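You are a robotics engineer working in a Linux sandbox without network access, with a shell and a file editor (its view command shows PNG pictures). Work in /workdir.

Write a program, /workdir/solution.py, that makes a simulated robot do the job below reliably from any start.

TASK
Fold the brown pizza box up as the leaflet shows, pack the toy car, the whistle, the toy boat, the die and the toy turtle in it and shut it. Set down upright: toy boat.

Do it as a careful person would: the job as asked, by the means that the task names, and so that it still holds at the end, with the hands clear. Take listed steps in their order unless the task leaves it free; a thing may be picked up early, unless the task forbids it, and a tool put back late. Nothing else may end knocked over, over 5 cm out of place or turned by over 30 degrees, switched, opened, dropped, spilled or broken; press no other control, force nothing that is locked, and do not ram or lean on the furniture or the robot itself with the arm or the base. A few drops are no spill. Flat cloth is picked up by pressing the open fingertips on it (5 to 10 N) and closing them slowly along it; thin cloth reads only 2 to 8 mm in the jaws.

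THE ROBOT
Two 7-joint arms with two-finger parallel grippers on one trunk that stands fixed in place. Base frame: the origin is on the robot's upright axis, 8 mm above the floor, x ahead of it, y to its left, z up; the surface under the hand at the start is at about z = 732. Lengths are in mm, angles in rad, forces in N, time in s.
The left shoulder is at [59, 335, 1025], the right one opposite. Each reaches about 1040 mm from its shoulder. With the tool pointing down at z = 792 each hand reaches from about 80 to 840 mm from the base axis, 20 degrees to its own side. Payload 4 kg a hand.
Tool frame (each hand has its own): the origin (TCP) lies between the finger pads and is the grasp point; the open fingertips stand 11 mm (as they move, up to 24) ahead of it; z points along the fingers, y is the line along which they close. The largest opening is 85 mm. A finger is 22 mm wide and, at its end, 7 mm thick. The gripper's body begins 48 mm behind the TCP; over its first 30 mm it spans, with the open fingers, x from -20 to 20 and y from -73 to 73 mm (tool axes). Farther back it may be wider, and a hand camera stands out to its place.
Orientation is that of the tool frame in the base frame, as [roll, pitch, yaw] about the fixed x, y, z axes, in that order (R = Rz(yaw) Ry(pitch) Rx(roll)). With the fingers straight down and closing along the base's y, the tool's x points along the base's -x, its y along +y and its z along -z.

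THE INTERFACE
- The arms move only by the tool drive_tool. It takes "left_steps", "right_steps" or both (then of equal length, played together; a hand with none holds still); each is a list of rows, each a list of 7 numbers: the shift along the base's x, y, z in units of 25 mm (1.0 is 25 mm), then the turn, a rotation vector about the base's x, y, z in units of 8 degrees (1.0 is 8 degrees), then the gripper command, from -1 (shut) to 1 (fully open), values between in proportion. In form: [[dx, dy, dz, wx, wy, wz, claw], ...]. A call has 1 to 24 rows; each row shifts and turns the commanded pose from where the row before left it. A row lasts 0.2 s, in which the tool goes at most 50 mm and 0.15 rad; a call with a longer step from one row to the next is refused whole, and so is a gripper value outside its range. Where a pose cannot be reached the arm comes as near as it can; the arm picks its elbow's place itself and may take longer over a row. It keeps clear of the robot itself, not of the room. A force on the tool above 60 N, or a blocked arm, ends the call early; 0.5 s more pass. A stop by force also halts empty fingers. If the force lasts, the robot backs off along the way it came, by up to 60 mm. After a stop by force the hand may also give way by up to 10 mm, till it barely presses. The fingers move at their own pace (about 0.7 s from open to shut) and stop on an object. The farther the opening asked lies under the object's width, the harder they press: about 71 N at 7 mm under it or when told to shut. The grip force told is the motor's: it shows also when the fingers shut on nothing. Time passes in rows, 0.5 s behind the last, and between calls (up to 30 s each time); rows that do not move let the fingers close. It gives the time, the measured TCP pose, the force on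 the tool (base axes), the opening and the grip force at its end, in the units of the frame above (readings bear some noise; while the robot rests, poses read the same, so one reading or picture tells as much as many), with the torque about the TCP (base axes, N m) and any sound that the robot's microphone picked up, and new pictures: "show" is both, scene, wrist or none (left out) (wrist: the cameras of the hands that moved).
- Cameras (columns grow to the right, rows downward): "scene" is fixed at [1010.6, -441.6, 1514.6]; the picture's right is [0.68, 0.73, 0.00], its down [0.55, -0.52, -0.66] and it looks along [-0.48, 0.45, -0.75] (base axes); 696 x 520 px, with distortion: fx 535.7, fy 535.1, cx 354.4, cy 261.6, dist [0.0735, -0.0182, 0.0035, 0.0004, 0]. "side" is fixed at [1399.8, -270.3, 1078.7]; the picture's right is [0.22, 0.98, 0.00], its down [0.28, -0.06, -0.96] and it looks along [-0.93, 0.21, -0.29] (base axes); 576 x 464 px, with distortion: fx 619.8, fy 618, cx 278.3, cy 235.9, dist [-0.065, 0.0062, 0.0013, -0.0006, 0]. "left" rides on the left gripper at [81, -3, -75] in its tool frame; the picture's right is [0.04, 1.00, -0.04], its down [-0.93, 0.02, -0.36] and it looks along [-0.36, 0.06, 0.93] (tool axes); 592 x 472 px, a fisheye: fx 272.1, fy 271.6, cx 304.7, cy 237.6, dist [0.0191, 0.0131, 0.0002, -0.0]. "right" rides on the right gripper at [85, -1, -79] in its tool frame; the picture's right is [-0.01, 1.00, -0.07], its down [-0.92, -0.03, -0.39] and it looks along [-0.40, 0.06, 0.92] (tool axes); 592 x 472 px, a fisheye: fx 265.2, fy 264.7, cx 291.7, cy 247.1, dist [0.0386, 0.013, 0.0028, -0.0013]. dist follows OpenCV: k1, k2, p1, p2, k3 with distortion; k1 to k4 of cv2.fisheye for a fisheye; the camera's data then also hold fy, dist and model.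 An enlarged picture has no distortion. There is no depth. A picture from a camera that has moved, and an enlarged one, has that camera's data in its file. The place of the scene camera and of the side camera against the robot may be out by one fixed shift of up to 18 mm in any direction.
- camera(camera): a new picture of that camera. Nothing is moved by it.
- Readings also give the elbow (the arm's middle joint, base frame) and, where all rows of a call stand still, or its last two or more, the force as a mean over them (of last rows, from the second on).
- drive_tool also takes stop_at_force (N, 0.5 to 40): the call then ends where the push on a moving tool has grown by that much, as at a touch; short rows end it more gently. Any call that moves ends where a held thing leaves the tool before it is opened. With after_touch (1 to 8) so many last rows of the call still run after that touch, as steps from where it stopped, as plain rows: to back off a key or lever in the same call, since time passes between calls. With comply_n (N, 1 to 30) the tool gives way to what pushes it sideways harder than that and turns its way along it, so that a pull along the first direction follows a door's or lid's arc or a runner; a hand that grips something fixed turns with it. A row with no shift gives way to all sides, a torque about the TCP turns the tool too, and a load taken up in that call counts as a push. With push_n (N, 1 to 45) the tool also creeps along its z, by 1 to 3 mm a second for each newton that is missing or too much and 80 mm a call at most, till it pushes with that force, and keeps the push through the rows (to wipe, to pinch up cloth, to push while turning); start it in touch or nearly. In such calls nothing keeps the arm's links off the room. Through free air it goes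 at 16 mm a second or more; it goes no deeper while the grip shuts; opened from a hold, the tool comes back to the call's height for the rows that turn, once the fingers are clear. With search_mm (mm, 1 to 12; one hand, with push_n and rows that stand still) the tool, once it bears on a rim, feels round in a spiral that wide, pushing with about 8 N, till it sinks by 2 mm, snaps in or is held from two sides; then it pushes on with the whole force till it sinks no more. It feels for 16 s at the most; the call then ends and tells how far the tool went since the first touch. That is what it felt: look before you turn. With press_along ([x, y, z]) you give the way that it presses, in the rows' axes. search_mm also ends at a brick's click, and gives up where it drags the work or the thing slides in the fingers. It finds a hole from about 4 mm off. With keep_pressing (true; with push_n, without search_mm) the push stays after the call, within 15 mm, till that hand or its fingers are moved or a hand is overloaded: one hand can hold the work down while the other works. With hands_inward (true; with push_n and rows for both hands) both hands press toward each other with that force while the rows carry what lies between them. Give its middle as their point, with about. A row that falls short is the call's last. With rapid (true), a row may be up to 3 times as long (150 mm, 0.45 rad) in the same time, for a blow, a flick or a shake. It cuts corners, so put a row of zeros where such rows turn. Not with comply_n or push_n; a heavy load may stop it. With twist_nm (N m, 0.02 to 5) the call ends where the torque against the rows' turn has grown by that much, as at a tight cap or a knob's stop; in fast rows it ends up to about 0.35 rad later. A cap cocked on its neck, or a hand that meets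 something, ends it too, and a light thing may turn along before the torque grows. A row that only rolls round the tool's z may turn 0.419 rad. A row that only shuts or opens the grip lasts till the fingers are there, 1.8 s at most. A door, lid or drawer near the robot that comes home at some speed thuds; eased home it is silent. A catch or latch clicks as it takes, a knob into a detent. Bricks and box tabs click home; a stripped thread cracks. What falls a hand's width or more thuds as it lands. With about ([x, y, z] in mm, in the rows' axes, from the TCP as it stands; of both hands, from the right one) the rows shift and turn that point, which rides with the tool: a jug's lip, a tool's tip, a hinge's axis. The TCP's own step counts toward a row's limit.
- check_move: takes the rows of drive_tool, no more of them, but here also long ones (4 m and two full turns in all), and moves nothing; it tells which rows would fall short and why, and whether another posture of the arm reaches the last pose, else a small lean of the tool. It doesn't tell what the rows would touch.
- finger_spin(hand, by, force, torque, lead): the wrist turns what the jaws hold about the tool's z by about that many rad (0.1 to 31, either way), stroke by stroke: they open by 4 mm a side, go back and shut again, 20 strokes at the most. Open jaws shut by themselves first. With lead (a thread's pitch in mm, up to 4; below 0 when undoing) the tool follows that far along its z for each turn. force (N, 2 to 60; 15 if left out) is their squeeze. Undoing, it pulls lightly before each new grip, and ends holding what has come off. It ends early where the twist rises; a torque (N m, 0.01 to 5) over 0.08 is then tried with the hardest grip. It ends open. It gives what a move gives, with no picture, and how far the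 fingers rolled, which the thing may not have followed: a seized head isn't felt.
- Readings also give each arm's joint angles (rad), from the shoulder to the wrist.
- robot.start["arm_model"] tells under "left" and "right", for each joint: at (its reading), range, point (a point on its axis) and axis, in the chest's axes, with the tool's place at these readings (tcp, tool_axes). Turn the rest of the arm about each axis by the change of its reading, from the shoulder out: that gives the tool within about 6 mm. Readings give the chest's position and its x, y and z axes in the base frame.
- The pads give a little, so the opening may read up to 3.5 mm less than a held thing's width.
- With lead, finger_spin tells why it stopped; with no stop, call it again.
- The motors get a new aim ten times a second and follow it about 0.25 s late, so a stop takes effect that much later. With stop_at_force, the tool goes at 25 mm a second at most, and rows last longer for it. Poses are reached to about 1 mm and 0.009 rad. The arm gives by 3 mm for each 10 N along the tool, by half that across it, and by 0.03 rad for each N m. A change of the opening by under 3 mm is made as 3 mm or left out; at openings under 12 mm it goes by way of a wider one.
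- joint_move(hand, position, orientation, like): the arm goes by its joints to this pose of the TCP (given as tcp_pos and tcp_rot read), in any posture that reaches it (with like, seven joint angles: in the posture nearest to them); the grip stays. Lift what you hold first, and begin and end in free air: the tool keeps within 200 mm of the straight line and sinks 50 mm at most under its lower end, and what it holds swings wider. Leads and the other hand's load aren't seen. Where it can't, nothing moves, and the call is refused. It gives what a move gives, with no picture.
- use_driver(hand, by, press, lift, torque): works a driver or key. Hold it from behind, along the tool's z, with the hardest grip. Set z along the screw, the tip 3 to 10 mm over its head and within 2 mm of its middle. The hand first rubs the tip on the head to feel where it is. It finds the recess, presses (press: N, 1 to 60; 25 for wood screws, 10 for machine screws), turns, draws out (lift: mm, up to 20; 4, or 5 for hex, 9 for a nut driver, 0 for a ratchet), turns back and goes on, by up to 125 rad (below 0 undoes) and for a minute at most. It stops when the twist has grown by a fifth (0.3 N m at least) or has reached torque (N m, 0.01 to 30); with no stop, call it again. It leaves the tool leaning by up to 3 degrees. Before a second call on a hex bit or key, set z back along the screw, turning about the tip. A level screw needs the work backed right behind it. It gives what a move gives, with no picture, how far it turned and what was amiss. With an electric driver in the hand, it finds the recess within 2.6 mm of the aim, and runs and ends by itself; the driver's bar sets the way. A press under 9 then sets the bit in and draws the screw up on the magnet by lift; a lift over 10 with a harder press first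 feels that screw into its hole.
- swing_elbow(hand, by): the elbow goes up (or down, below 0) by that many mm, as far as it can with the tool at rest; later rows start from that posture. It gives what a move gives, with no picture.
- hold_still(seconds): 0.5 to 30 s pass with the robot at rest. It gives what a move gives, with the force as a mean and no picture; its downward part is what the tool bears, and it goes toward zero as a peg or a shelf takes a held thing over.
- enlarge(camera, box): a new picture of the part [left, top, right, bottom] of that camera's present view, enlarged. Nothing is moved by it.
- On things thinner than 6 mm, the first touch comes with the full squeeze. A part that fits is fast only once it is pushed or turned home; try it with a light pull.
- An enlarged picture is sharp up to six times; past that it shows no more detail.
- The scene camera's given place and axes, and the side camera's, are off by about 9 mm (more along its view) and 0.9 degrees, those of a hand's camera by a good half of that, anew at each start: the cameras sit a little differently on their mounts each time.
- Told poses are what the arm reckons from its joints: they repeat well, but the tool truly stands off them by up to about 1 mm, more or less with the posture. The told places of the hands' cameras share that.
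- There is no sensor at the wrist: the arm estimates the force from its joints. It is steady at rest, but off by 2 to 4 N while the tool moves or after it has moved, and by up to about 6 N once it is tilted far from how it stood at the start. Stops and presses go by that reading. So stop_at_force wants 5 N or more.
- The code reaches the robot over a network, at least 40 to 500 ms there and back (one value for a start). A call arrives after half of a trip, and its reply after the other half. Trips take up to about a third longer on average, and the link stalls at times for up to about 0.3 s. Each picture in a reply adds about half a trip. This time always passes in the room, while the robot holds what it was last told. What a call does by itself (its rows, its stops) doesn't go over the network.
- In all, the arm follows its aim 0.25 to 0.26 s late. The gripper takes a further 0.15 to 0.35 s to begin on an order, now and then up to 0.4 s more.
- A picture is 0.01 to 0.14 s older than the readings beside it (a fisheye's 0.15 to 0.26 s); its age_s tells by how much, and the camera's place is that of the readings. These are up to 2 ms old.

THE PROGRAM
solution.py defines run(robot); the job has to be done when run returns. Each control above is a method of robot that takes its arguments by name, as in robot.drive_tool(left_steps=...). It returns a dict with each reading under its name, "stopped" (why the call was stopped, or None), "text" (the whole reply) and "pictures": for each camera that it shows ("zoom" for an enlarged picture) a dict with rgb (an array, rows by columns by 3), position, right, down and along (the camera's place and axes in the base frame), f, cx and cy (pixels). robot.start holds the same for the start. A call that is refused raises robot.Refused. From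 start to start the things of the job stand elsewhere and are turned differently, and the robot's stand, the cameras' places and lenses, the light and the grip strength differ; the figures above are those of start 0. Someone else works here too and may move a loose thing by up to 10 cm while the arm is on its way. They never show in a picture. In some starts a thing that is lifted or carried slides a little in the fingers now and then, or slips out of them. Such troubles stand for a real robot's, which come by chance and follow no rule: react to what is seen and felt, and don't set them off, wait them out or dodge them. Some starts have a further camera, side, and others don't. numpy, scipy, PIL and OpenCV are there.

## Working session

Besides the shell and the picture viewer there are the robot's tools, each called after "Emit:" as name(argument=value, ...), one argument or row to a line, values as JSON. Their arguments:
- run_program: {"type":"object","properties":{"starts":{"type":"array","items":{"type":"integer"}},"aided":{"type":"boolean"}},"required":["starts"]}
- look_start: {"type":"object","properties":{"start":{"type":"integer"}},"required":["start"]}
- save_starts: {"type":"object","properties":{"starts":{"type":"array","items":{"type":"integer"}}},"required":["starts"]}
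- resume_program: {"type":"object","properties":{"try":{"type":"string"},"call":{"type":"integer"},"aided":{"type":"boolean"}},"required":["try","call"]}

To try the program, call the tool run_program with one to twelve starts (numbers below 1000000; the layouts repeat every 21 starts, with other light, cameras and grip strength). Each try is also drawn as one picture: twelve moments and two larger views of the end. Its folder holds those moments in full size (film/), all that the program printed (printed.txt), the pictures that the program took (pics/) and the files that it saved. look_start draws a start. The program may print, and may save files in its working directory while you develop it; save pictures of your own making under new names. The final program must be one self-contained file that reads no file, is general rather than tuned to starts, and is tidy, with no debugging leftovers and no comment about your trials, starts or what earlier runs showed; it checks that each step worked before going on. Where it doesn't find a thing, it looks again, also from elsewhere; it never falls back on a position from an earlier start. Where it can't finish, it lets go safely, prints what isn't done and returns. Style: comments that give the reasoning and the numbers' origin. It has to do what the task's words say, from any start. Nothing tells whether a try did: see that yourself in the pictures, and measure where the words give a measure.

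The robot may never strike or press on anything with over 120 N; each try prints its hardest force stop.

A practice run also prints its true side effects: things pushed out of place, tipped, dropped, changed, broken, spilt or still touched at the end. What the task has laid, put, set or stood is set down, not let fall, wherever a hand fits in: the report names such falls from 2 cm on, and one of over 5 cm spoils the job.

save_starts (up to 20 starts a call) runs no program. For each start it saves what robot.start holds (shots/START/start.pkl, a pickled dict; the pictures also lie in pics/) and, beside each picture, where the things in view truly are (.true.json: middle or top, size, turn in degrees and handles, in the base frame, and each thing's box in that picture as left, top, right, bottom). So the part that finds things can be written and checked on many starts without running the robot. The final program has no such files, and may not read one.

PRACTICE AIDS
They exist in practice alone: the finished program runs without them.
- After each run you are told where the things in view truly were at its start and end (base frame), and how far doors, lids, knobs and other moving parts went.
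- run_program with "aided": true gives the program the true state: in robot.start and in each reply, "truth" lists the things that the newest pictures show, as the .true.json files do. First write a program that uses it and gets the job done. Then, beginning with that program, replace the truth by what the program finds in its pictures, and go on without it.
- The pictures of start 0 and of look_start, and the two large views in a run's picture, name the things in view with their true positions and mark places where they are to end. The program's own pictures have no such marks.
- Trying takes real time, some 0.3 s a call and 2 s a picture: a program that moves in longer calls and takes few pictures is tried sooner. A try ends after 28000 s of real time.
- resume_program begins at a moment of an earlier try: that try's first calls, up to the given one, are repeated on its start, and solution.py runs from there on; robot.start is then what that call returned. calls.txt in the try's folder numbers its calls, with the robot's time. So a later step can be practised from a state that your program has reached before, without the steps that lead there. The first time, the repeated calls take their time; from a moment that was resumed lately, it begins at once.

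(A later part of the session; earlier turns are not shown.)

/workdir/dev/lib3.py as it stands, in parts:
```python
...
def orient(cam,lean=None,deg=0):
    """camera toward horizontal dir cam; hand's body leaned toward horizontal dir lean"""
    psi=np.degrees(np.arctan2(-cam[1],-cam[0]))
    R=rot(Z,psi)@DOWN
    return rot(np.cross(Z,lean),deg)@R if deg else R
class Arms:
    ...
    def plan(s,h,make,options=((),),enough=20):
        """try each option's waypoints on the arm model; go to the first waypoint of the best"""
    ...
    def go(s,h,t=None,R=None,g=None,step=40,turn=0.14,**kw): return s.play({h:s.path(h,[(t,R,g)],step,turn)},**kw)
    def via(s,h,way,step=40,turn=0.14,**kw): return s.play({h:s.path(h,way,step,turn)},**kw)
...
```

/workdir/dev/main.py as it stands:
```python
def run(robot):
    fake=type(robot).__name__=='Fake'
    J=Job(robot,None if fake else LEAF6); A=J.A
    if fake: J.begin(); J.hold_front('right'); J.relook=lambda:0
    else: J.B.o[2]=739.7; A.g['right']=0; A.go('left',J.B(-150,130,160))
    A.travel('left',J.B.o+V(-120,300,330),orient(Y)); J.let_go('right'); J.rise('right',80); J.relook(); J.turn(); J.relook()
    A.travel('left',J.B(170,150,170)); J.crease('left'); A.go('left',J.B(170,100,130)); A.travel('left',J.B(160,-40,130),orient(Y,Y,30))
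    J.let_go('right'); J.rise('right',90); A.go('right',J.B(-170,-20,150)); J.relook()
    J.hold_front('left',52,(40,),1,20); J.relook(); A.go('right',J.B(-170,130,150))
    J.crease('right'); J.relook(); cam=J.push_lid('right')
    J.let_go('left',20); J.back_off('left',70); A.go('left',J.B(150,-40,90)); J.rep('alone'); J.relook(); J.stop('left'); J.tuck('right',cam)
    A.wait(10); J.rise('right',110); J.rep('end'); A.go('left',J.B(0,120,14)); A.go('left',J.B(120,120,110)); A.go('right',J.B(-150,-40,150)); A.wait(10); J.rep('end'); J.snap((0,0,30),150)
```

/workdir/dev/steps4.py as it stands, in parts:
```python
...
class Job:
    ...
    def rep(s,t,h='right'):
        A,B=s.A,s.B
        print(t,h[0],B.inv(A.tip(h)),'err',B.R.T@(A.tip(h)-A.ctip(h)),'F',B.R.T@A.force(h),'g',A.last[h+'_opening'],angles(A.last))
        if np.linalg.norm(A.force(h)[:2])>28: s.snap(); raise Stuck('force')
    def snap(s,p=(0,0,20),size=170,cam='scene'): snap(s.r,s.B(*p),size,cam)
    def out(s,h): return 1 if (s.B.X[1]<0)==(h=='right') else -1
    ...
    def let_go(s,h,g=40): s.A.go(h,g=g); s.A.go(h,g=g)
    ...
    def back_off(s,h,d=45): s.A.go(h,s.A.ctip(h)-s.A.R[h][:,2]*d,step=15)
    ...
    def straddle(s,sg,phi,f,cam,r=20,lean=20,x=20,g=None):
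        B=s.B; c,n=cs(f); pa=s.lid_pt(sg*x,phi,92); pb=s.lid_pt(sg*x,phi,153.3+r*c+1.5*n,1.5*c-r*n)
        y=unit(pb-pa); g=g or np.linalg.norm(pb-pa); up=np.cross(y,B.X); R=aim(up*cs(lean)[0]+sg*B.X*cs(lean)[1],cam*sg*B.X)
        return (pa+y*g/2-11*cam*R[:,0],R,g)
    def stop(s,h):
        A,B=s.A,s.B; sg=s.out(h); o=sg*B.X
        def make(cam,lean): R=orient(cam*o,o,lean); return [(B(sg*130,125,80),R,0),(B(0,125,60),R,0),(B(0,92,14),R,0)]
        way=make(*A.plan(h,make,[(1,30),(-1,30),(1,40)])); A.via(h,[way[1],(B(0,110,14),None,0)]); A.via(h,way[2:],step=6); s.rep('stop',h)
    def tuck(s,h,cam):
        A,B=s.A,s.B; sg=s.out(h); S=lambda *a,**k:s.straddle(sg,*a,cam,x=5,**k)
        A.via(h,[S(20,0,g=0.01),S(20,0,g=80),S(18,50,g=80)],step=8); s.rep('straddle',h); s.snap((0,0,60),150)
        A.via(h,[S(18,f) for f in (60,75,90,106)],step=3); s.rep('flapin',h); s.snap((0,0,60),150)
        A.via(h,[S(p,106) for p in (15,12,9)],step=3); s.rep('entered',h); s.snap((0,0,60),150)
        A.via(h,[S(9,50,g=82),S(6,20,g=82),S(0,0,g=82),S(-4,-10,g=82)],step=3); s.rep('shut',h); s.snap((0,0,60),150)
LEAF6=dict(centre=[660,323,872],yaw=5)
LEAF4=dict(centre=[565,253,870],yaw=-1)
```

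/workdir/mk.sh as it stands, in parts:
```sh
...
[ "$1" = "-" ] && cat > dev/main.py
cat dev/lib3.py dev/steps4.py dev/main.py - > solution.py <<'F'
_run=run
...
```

View /workdir/v/m1.png

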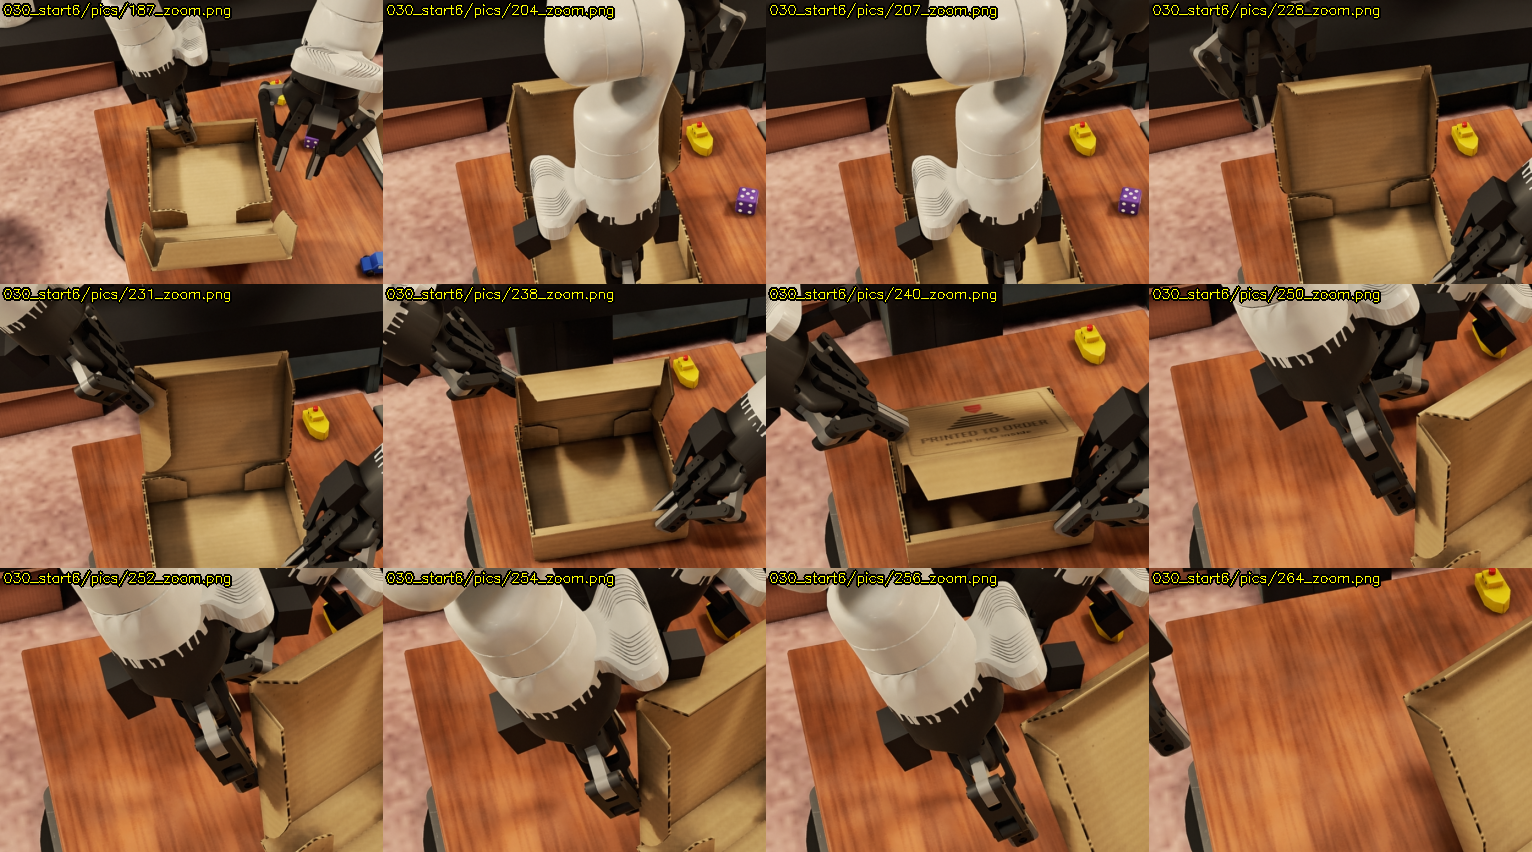

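```bash
cd /workdir
sed -n 188,206p runs/030_start6/calls.txt | tr '\n' ';'
python3 - <<'E'
t=open('dev/steps4.py').read()
a=t.index("    def stop(s,h):"); b=t.index("LEAF6=")
t=t[:a]+'''    def stop(s,h):
        A,B=s.A,s.B; sg=s.out(h); R=orient(B.Y,B.Y,15)
        A.go(h,B(sg*160,100,90))
        A.plan(h,lambda:[(B(sg*80,150,90),R,70),(B(0,115,60),R,70),(B(0,94,20),R,70)])
        A.via(h,[(B(0,120,60),R,70),(B(0,112,20),R,70)]); A.go(h,B(0,93,20),step=6); s.rep('stop',h)
    def tuck(s,h,cam):
        A,B=s.A,s.B; sg=s.out(h); S=lambda *a,**k:s.straddle(sg,*a,cam,x=10,**k)
        A.via(h,[S(30,0,g=0.01),S(30,0,g=84),S(30,60,g=84),S(30,74)],step=8); s.rep('straddle',h); s.snap((0,0,60),150)
        s.let_go('left',20); s.back_off('left',70); A.via(h,[S(24,74),S(18,74)],step=6); s.rep('alone'); s.stop('left')
        A.via(h,[S(18,f) for f in (80,90,100,112)],step=3); s.rep('flapin',h); s.snap((0,0,60),150)
        A.via(h,[S(p,112) for p in (15,12,9)],step=3); s.rep('entered',h); s.snap((0,0,60),150)
        A.via(h,[S(9,50,g=82),S(6,20,g=82),S(0,0,g=82),S(-4,-10,g=82)],step=3); s.rep('shut',h); s.snap((0,0,60),150)
'''+t[b:]
open('dev/steps4.py','w').write(t)
E
grep plan runs/030_start6/log.txt | tail -3
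```

```text
188 445.8 s enlarge;189 447.6 s drive_tool;190 450.0 s drive_tool;191 450.2 s enlarge;192 454.1 s hold_still;193 459.7 s drive_tool;194 462.1 s drive_tool;195 465.1 s drive_tool;196 470.2 s drive_tool;197 470.5 s enlarge;198 473.8 s drive_tool;199 474.1 s enlarge;200 475.7 s drive_tool;201 476.6 s drive_tool;202 478.4 s drive_tool;203 479.7 s drive_tool;204 482.3 s drive_tool;205 485.0 s drive_tool;206 486.4 s drive_tool;   plan right (-1, 12) [ 14.4 158.2 340.2  64. ] 16 3 
   plan right (-1,) [ 14.8 159.9 355.7  38.4] 10 0 
   plan left (1, 30) [41.  95.8 21.5 67.7] 5 0 
```

```bash
cd /workdir && ls && cat mk.sh show.sh
```

```text
dev
mk.sh
pics
runs
shots
show.sh
solution.py
start0
tools_montage.py
v
#!/bin/bash
# mk.sh: solution.py = lib + steps + stdin (kept in dev/main.py; no stdin text -> reuse)
[ "$1" = "-" ] && cat > dev/main.py
cat dev/lib3.py dev/steps4.py dev/main.py - > solution.py <<'F'
_run=run
def run(robot):
    import traceback
    try: _run(robot)
    except Stuck as e:
        if type(robot).__name__=='Fake': raise
        print('STUCK',e,' > '.join(f'{f.name}:{f.lineno}' for f in traceback.extract_tb(e.__traceback__)))
F
#!/bin/bash
# show.sh [cols] [scale] [pattern]: print the last run and tile its pictures
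rm -f v/m1.png; d=$(ls -d runs/* | sort -V | tail -1); echo $d; cut -c1-220 $(find $d -name log.txt); tail -1 $d/calls.txt
python3 tools_montage.py v/m1.png ${1:-3} ${2:-0.7} $(ls $d/pics/*${3:-zoom}.png) 2>/dev/null
```

```bash
cd /workdir && cat dev/lib3.py | cut -c1-220
```

```text
import re, numpy as np, json, pickle, cv2
from scipy.spatial.transform import Rotation as Rot
def rpy(r): return Rot.from_euler('xyz', r).as_matrix()
def unit(v): v=np.asarray(v,float); return v/np.linalg.norm(v)
def rot(axis,deg): return Rot.from_rotvec(unit(axis)*np.radians(deg)).as_matrix()
def V(*a): return np.array(a,float)
X,Y,Z=np.eye(3)
DOWN=np.diag([-1.,1,-1])
HANDS=('left','right')
np.set_printoptions(precision=1,suppress=True,linewidth=200)
def tiplen(w): return 24.1-56.9+np.sqrt(57.15**2-(w/2-5.3)**2)
def split(R):
    z=R[:,2]; ax=np.cross(-Z,z); s=np.linalg.norm(ax)
    t=ax/s*np.arctan2(s,-z[2]) if s>1e-9 else np.zeros(3)
    Q=Rot.from_rotvec(-t).as_matrix()@R@DOWN.T
    return t,np.degrees(np.arctan2(Q[1,0],Q[0,0]))
def join(t,psi): return Rot.from_rotvec(t).as_matrix()@rot(Z,psi)@DOWN
def aim(back,cam):
    z=-unit(back); x=unit(cam-z*(cam@z)); return np.stack([x,np.cross(z,x),z],1)
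class Chain:
    def __init__(s,model,chest_p,chest_R):
        s.q0=np.array(model['at']); s.lim=np.array(model['range'])
        C=np.array(chest_R).T; o=np.array(chest_p)
        s.P=np.array(model['point'])@C.T+o; s.W=np.array(model['axis'])@C.T; s.W/=np.linalg.norm(s.W,axis=1)[:,None]
        s.tcp=C@model['tcp']+o; s.R0=C@np.array(model['tool_axes']).T
        s.K=[np.cross(np.eye(3),w) for w in s.W]; s.K2=[k@k for k in s.K]
    def fk(s,q):
        R=np.eye(3); t=np.zeros(3); P=np.empty((7,3)); W=np.empty((7,3))
        for i,d in enumerate(q-s.q0):
            P[i]=R@s.P[i]+t; W[i]=R@s.W[i]
            R=R@(np.eye(3)+np.sin(d)*s.K[i]+(1-np.cos(d))*s.K2[i]); t=P[i]-R@s.P[i]
        return R@s.tcp+t,R@s.R0,P,W
    def jac(s,q):
        p,R,P,W=s.fk(q); return p,R,P,np.vstack([np.cross(W,p-P).T/1000,W.T])
    def swivel(s,q):
        P=s.fk(q)[2]; u=unit(P[5]-P[1]); e=P[3]-P[1]; up=unit(Z-u*u[2]); return np.degrees(np.arctan2(e@np.cross(up,u),e@up))
    def step(s,q,p1,R1):
        for it in range(2):
            p,R,P,J=s.jac(q); e=np.r_[(p1-p)/1000,Rot.from_matrix(R1@R.T).as_rotvec()]
            q=q+J.T@np.linalg.solve(J@J.T+1e-4*np.eye(6),e)
        return q,(-1 if np.linalg.norm(e[:3])>0.02 else min((q-s.lim[:,0]).min(),(s.lim[:,1]-q).min()))
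    def swung(s,q,j3):
        p,R=s.fk(q)[:2]; out=[q]
        for _ in range(80):
            if abs(q[2]-j3)<0.03: break
            q=q.copy(); q[2]+=np.clip(2*(j3-q[2]),-0.3,0.3); q,m=s.step(q,p,R)
            if m<0.03: return None
            if abs(q-out[-1]).max()>0.35: out.append(q)
        return out[1:]+([] if q is out[-1] else [q])
    def balls(s,q):
        p,R,P,W=s.fk(q)
        return np.vstack([p+HAND[:,:3]@R.T,ARM[:,:3]@P[[1,3,5]]])
HAND=V((0,40,-55,32),(0,-40,-55,32),(0,0,-95,46),(0,0,-145,48),(0,0,-195,48),(0,0,-250,55),(-50,0,-135,36),(85,0,-85,28),(55,25,-150,28),(55,-25,-150,28))
ARM=V((0,0,1,62),(0,.2,.8,52),(0,.4,.6,48),(0,.6,.4,50),(0,.8,.2,55),(0,1,0,72),(.25,.75,0,60),(.5,.5,0,55))
RADII=np.r_[HAND[:,3],ARM[:,3]]
class Plate:
    def __init__(s,centre,axes,half): s.c,s.ax,s.half=centre,axes,half
    def dist(s,P): return np.linalg.norm(np.maximum(0,abs((P-s.c)@s.ax)-s.half),axis=1)
def true_leaflet(t): return Plate(np.array(t['centre']),rot(Z,t['yaw'])@rot(X,54),V(210,164,0))
class Stuck(Exception): pass
def orient(cam,lean=None,deg=0):
    """camera toward horizontal dir cam; hand's body leaned toward horizontal dir lean"""
    psi=np.degrees(np.arctan2(-cam[1],-cam[0]))
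    R=rot(Z,psi)@DOWN
    return rot(np.cross(Z,lean),deg)@R if deg else R
class Arms:
    def __init__(s, robot):
        s.r=robot; s.last=robot.start
        s.p={h:s.pos(h) for h in HANDS}; s.R={h:s.rot(h) for h in HANDS}
        s.g={h:min(85.,max(0,s.last[h+'_opening'])) for h in HANDS}
        s.chain={h:Chain(MODEL[h],s.last['chest position'],s.last['chest axes']) for h in HANDS}
    def q(s,h): return np.array(s.last[h+'_joint angles'])
    def rehearse(s,h,q,path,floor):
        o='left' if h=='right' else 'right'; other=s.chain[o].balls(s.q(o)); worst=V(999,999,999,999)
        for k,(p,R,_) in enumerate(path):
            q,m=s.chain[h].step(q,p,R); mine=s.chain[h].balls(q)
            worst=np.minimum(worst,(m*100,(np.linalg.norm(mine[:,None]-other,axis=2)-RADII-RADII[:,None]).min(),(s.leaflet.dist(mine)-RADII).min(),(mine[-3,2]-1050)/4))
            if worst.min()<floor: break
        s.why=(k,len(path),q)
        return worst
    def plan(s,h,make,options=((),),enough=20):
        """try each option's waypoints on the arm model; go to the first waypoint of the best"""
        if np.linalg.norm(s.pos(h)-s.p[h])>2.5: print('   resync',h,s.pos(h)-s.p[h]); s.sync(h)
        best=None; score=-99; q0=s.q(h)
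        swings=[[]]+[w for w in (s.chain[h].swung(q0,j) for j in (0,.4,-.4,.8,-.8)) if w]
        for i,o in enumerate(options):
            way=make(*o); rest=s.path(h,way[1:],step=60,turn=0.25,start=way[0])
            for long in (0,1):
                P=s.path(h,way[:1],long=long)
                for k,w in enumerate(swings):
                    cost=2*long+0.5*k+0.5*i
                    if enough-cost<=score: continue
                    m=s.rehearse(h,w[-1] if w else q0,P+rest,max(0,score+cost))
                    if min(enough,m.min())-cost>score: score=min(enough,m.min())-cost; best=(m,P,o,w,s.why)
        m,P,o,w,why=best
        print('   plan',h,o,m,len(P),len(w),why if m.min()<2 else '')
        if m.min()<2: raise Stuck('reach')
        for q in w:
            t=s.last['clock']
            s.last=s.r.joint_move(hand=h,position=s.p[h].tolist(),orientation=Rot.from_matrix(s.R[h]).as_euler('xyz').tolist(),like=q.tolist()); s.note()
        if w: print('   swing err %.2f in %.1fs'%(abs(s.q(h)-q).max(),s.last['clock']-t),s.pos(h)-s.p[h])
        s.play({h:P})
        return o
    def travel(s,h,t,R=None,g=None): s.plan(h,lambda:[(t,s.R[h] if R is None else R,s.g[h] if g is None else g)])
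    def pos(s,h): return np.array(s.last[h+'_tcp_pos'],float)
    def rot(s,h): return rpy(s.last[h+'_tcp_rot'])
    def tip(s,h): return s.pos(h)+s.rot(h)[:,2]*tiplen(s.last[h+'_opening'])
    def ctip(s,h): return s.p[h]+s.R[h][:,2]*tiplen(s.g[h])
    def force(s,h): return np.array(s.last.get(h+'_mean force',s.last[h+'_contact_force']),float)
    def path(s,h,way,step=40,turn=0.14,long=0,start=None):
        t0,R0,g0=start or (s.ctip(h),s.R[h],s.g[h]); out=[]
        for t1,R1,g1 in way:
            t1=t0 if t1 is None else np.asarray(t1,float); R1=R0 if R1 is None else R1; g1=g0 if g1 is None else g1
            (a0,y0),(a1,y1)=split(R0),split(R1)
            d=(y1-y0+180)%360-180; y1=y0+d-long*360*np.sign(d)
            ang=np.hypot(np.linalg.norm(a1-a0),np.radians(y1-y0))*1.05+0.3*np.linalg.norm(np.cross(a0,a1))
            n=int(max(1,np.ceil(np.linalg.norm(t1-t0)/step-1e-6),np.ceil(ang/turn)))
            for k in range(1,n+1):
                u=k/n; R=join(a0+(a1-a0)*u,y0+(y1-y0)*u); g=g0+(g1-g0)*u
                out.append((t0+(t1-t0)*u-R[:,2]*tiplen(g),R,g))
            t0,R0,g0=t1,R1,g1
        return out
    def play(s,paths,**kw):
        n=max(len(p) for p in paths.values()); i=0
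        paths={h:p+[p[-1]]*(n-len(p)) for h,p in paths.items()}
        while i<n:
            args={}
            for h,P in paths.items():
                rows=[]
                for p,R,g in P[i:i+24]:
                    d=(p-s.p[h])/25; w=Rot.from_matrix(R@s.R[h].T).as_rotvec()
                    d/=max(1,np.linalg.norm(d)/1.98); w/=max(1,np.linalg.norm(w)/0.148)
                    rows.append([float(x) for x in (*d,*(w/np.radians(8)),np.clip(g/42.5-1,-1,1))])
                    s.p[h],s.R[h],s.g[h]=s.p[h]+25*d,Rot.from_rotvec(w).as_matrix()@s.R[h],g
                args[h+'_steps']=rows
            s.last=s.r.drive_tool(**args,**kw); s.note(); why=s.last['stopped']
            if 'out of reach' in s.last['text'] or 'leant' in s.last['text']: raise Stuck('short')
            if why or 'push_n' in kw:
                for h in HANDS: s.sync(h)
            if why and 'left the tool' in why and not s.carrying: i+=int(re.search(r'row (\d+)',s.last['text']).group(1))-1
            elif why and not kw: raise Stuck(why)
            elif why: return False
            else: i+=24
        return True
    carrying=False
    def go(s,h,t=None,R=None,g=None,step=40,turn=0.14,**kw): return s.play({h:s.path(h,[(t,R,g)],step,turn)},**kw)
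    def via(s,h,way,step=40,turn=0.14,**kw): return s.play({h:s.path(h,way,step,turn)},**kw)
    def sync(s,h): s.p[h]=s.pos(h); s.R[h]=s.rot(h)
    def wait(s,t=0.5): s.last=s.r.hold_still(seconds=t); s.note()
    def note(s):
        extra=[l for l in s.last['text'].split('\n') if not l.startswith(('left_','right_','chest','clock','left joints','right joints','truth','stops so far','hardest press'))]
        if extra: print('   !',' | '.join(extra)[:260])
class Frame:
    def __init__(s,o,yaw): s.o=np.array(o,float); s.yaw=yaw; s.R=rot(Z,yaw); s.X,s.Y=s.R[:,0],s.R[:,1]
    def __call__(s,*p): return s.o+s.R@np.array(p,float).ravel()
    def inv(s,p): return s.R.T@(np.asarray(p)-s.o)
def truth(r): 
    t=r.get('truth') or []
    if isinstance(t,dict): t=t['things']
    return {x['name'].replace('brown pizza box ',''):x for x in t}
def tbox(r):
    b=truth(r)['brown pizza box']; return Frame([*b['centre'][:2],b['foot_top_z'][0]],b['yaw'])
def angles(r):
    T=truth(r); b=T.get('brown pizza box')
    return (f"box{b['centre']} {b['yaw']} t{b['tilt']} " if b else '')+' '.join(f"{''.join(w[0] for w in n.split())}={t['now']:.0f}" for n,t in T.items() if 'now' in t and abs(t['now'])>0.6)
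def project(c,P):
    P=np.asarray(P,float).reshape(-1,3)-c['position']
    q=np.stack([P@c['right'],P@c['down'],P@c['along']],1); m=c.get('model')
    if m=='fisheye':
        r=np.hypot(q[:,0],q[:,1])+1e-9; th=np.arctan2(r,q[:,2]); k=c['dist']
        d=th*(1+k[0]*th**2+k[1]*th**4+k[2]*th**6+k[3]*th**8); x,y=q[:,0]/r*d,q[:,1]/r*d
    else:
        x,y=q[:,0]/q[:,2],q[:,1]/q[:,2]
        if m=='radial':
            k1,k2,p1,p2,k3=c['dist']; r2=x*x+y*y; f=1+k1*r2+k2*r2**2+k3*r2**3
            x,y=x*f+2*p1*x*y+p2*(r2+2*x*x),y*f+p1*(r2+2*y*y)+2*p2*x*y
    return np.stack([c['f']*x+c['cx'],c.get('fy',c['f'])*y+c['cy']],1)
CAMS={}
def snap(robot,P,size=150,cam='scene'):
    if cam not in CAMS: CAMS[cam]=robot.start['pictures'].get(cam) or robot.camera(camera=cam)['pictures'][cam]
    c=CAMS[cam]; u,v=project(c,P)[0]; r=size*c['f']/np.linalg.norm(P-c['position']); H,W=c['rgb'].shape[:2]
    return robot.enlarge(camera=cam,box=[int(max(0,u-r)),int(max(0,v-r*.75)),int(min(W,u+r)),int(min(H,v+r*.75))])
import builtins
def print(*a):
    with open('log.txt','a') as f: builtins.print(*a,file=f)
MODEL={'left': {'at': [-0.10612, 0.34697, -0.46007, 1.40324, 0.15376, 1.42541, 2.78921], 'range': [[-3.05433, 3.05433], [-2.19911, 2.19911], [-3.05433, 3.05433], [0.03491, 2.53073], [-3.05433, 3.05433], [-2.04204, 2.0420
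```

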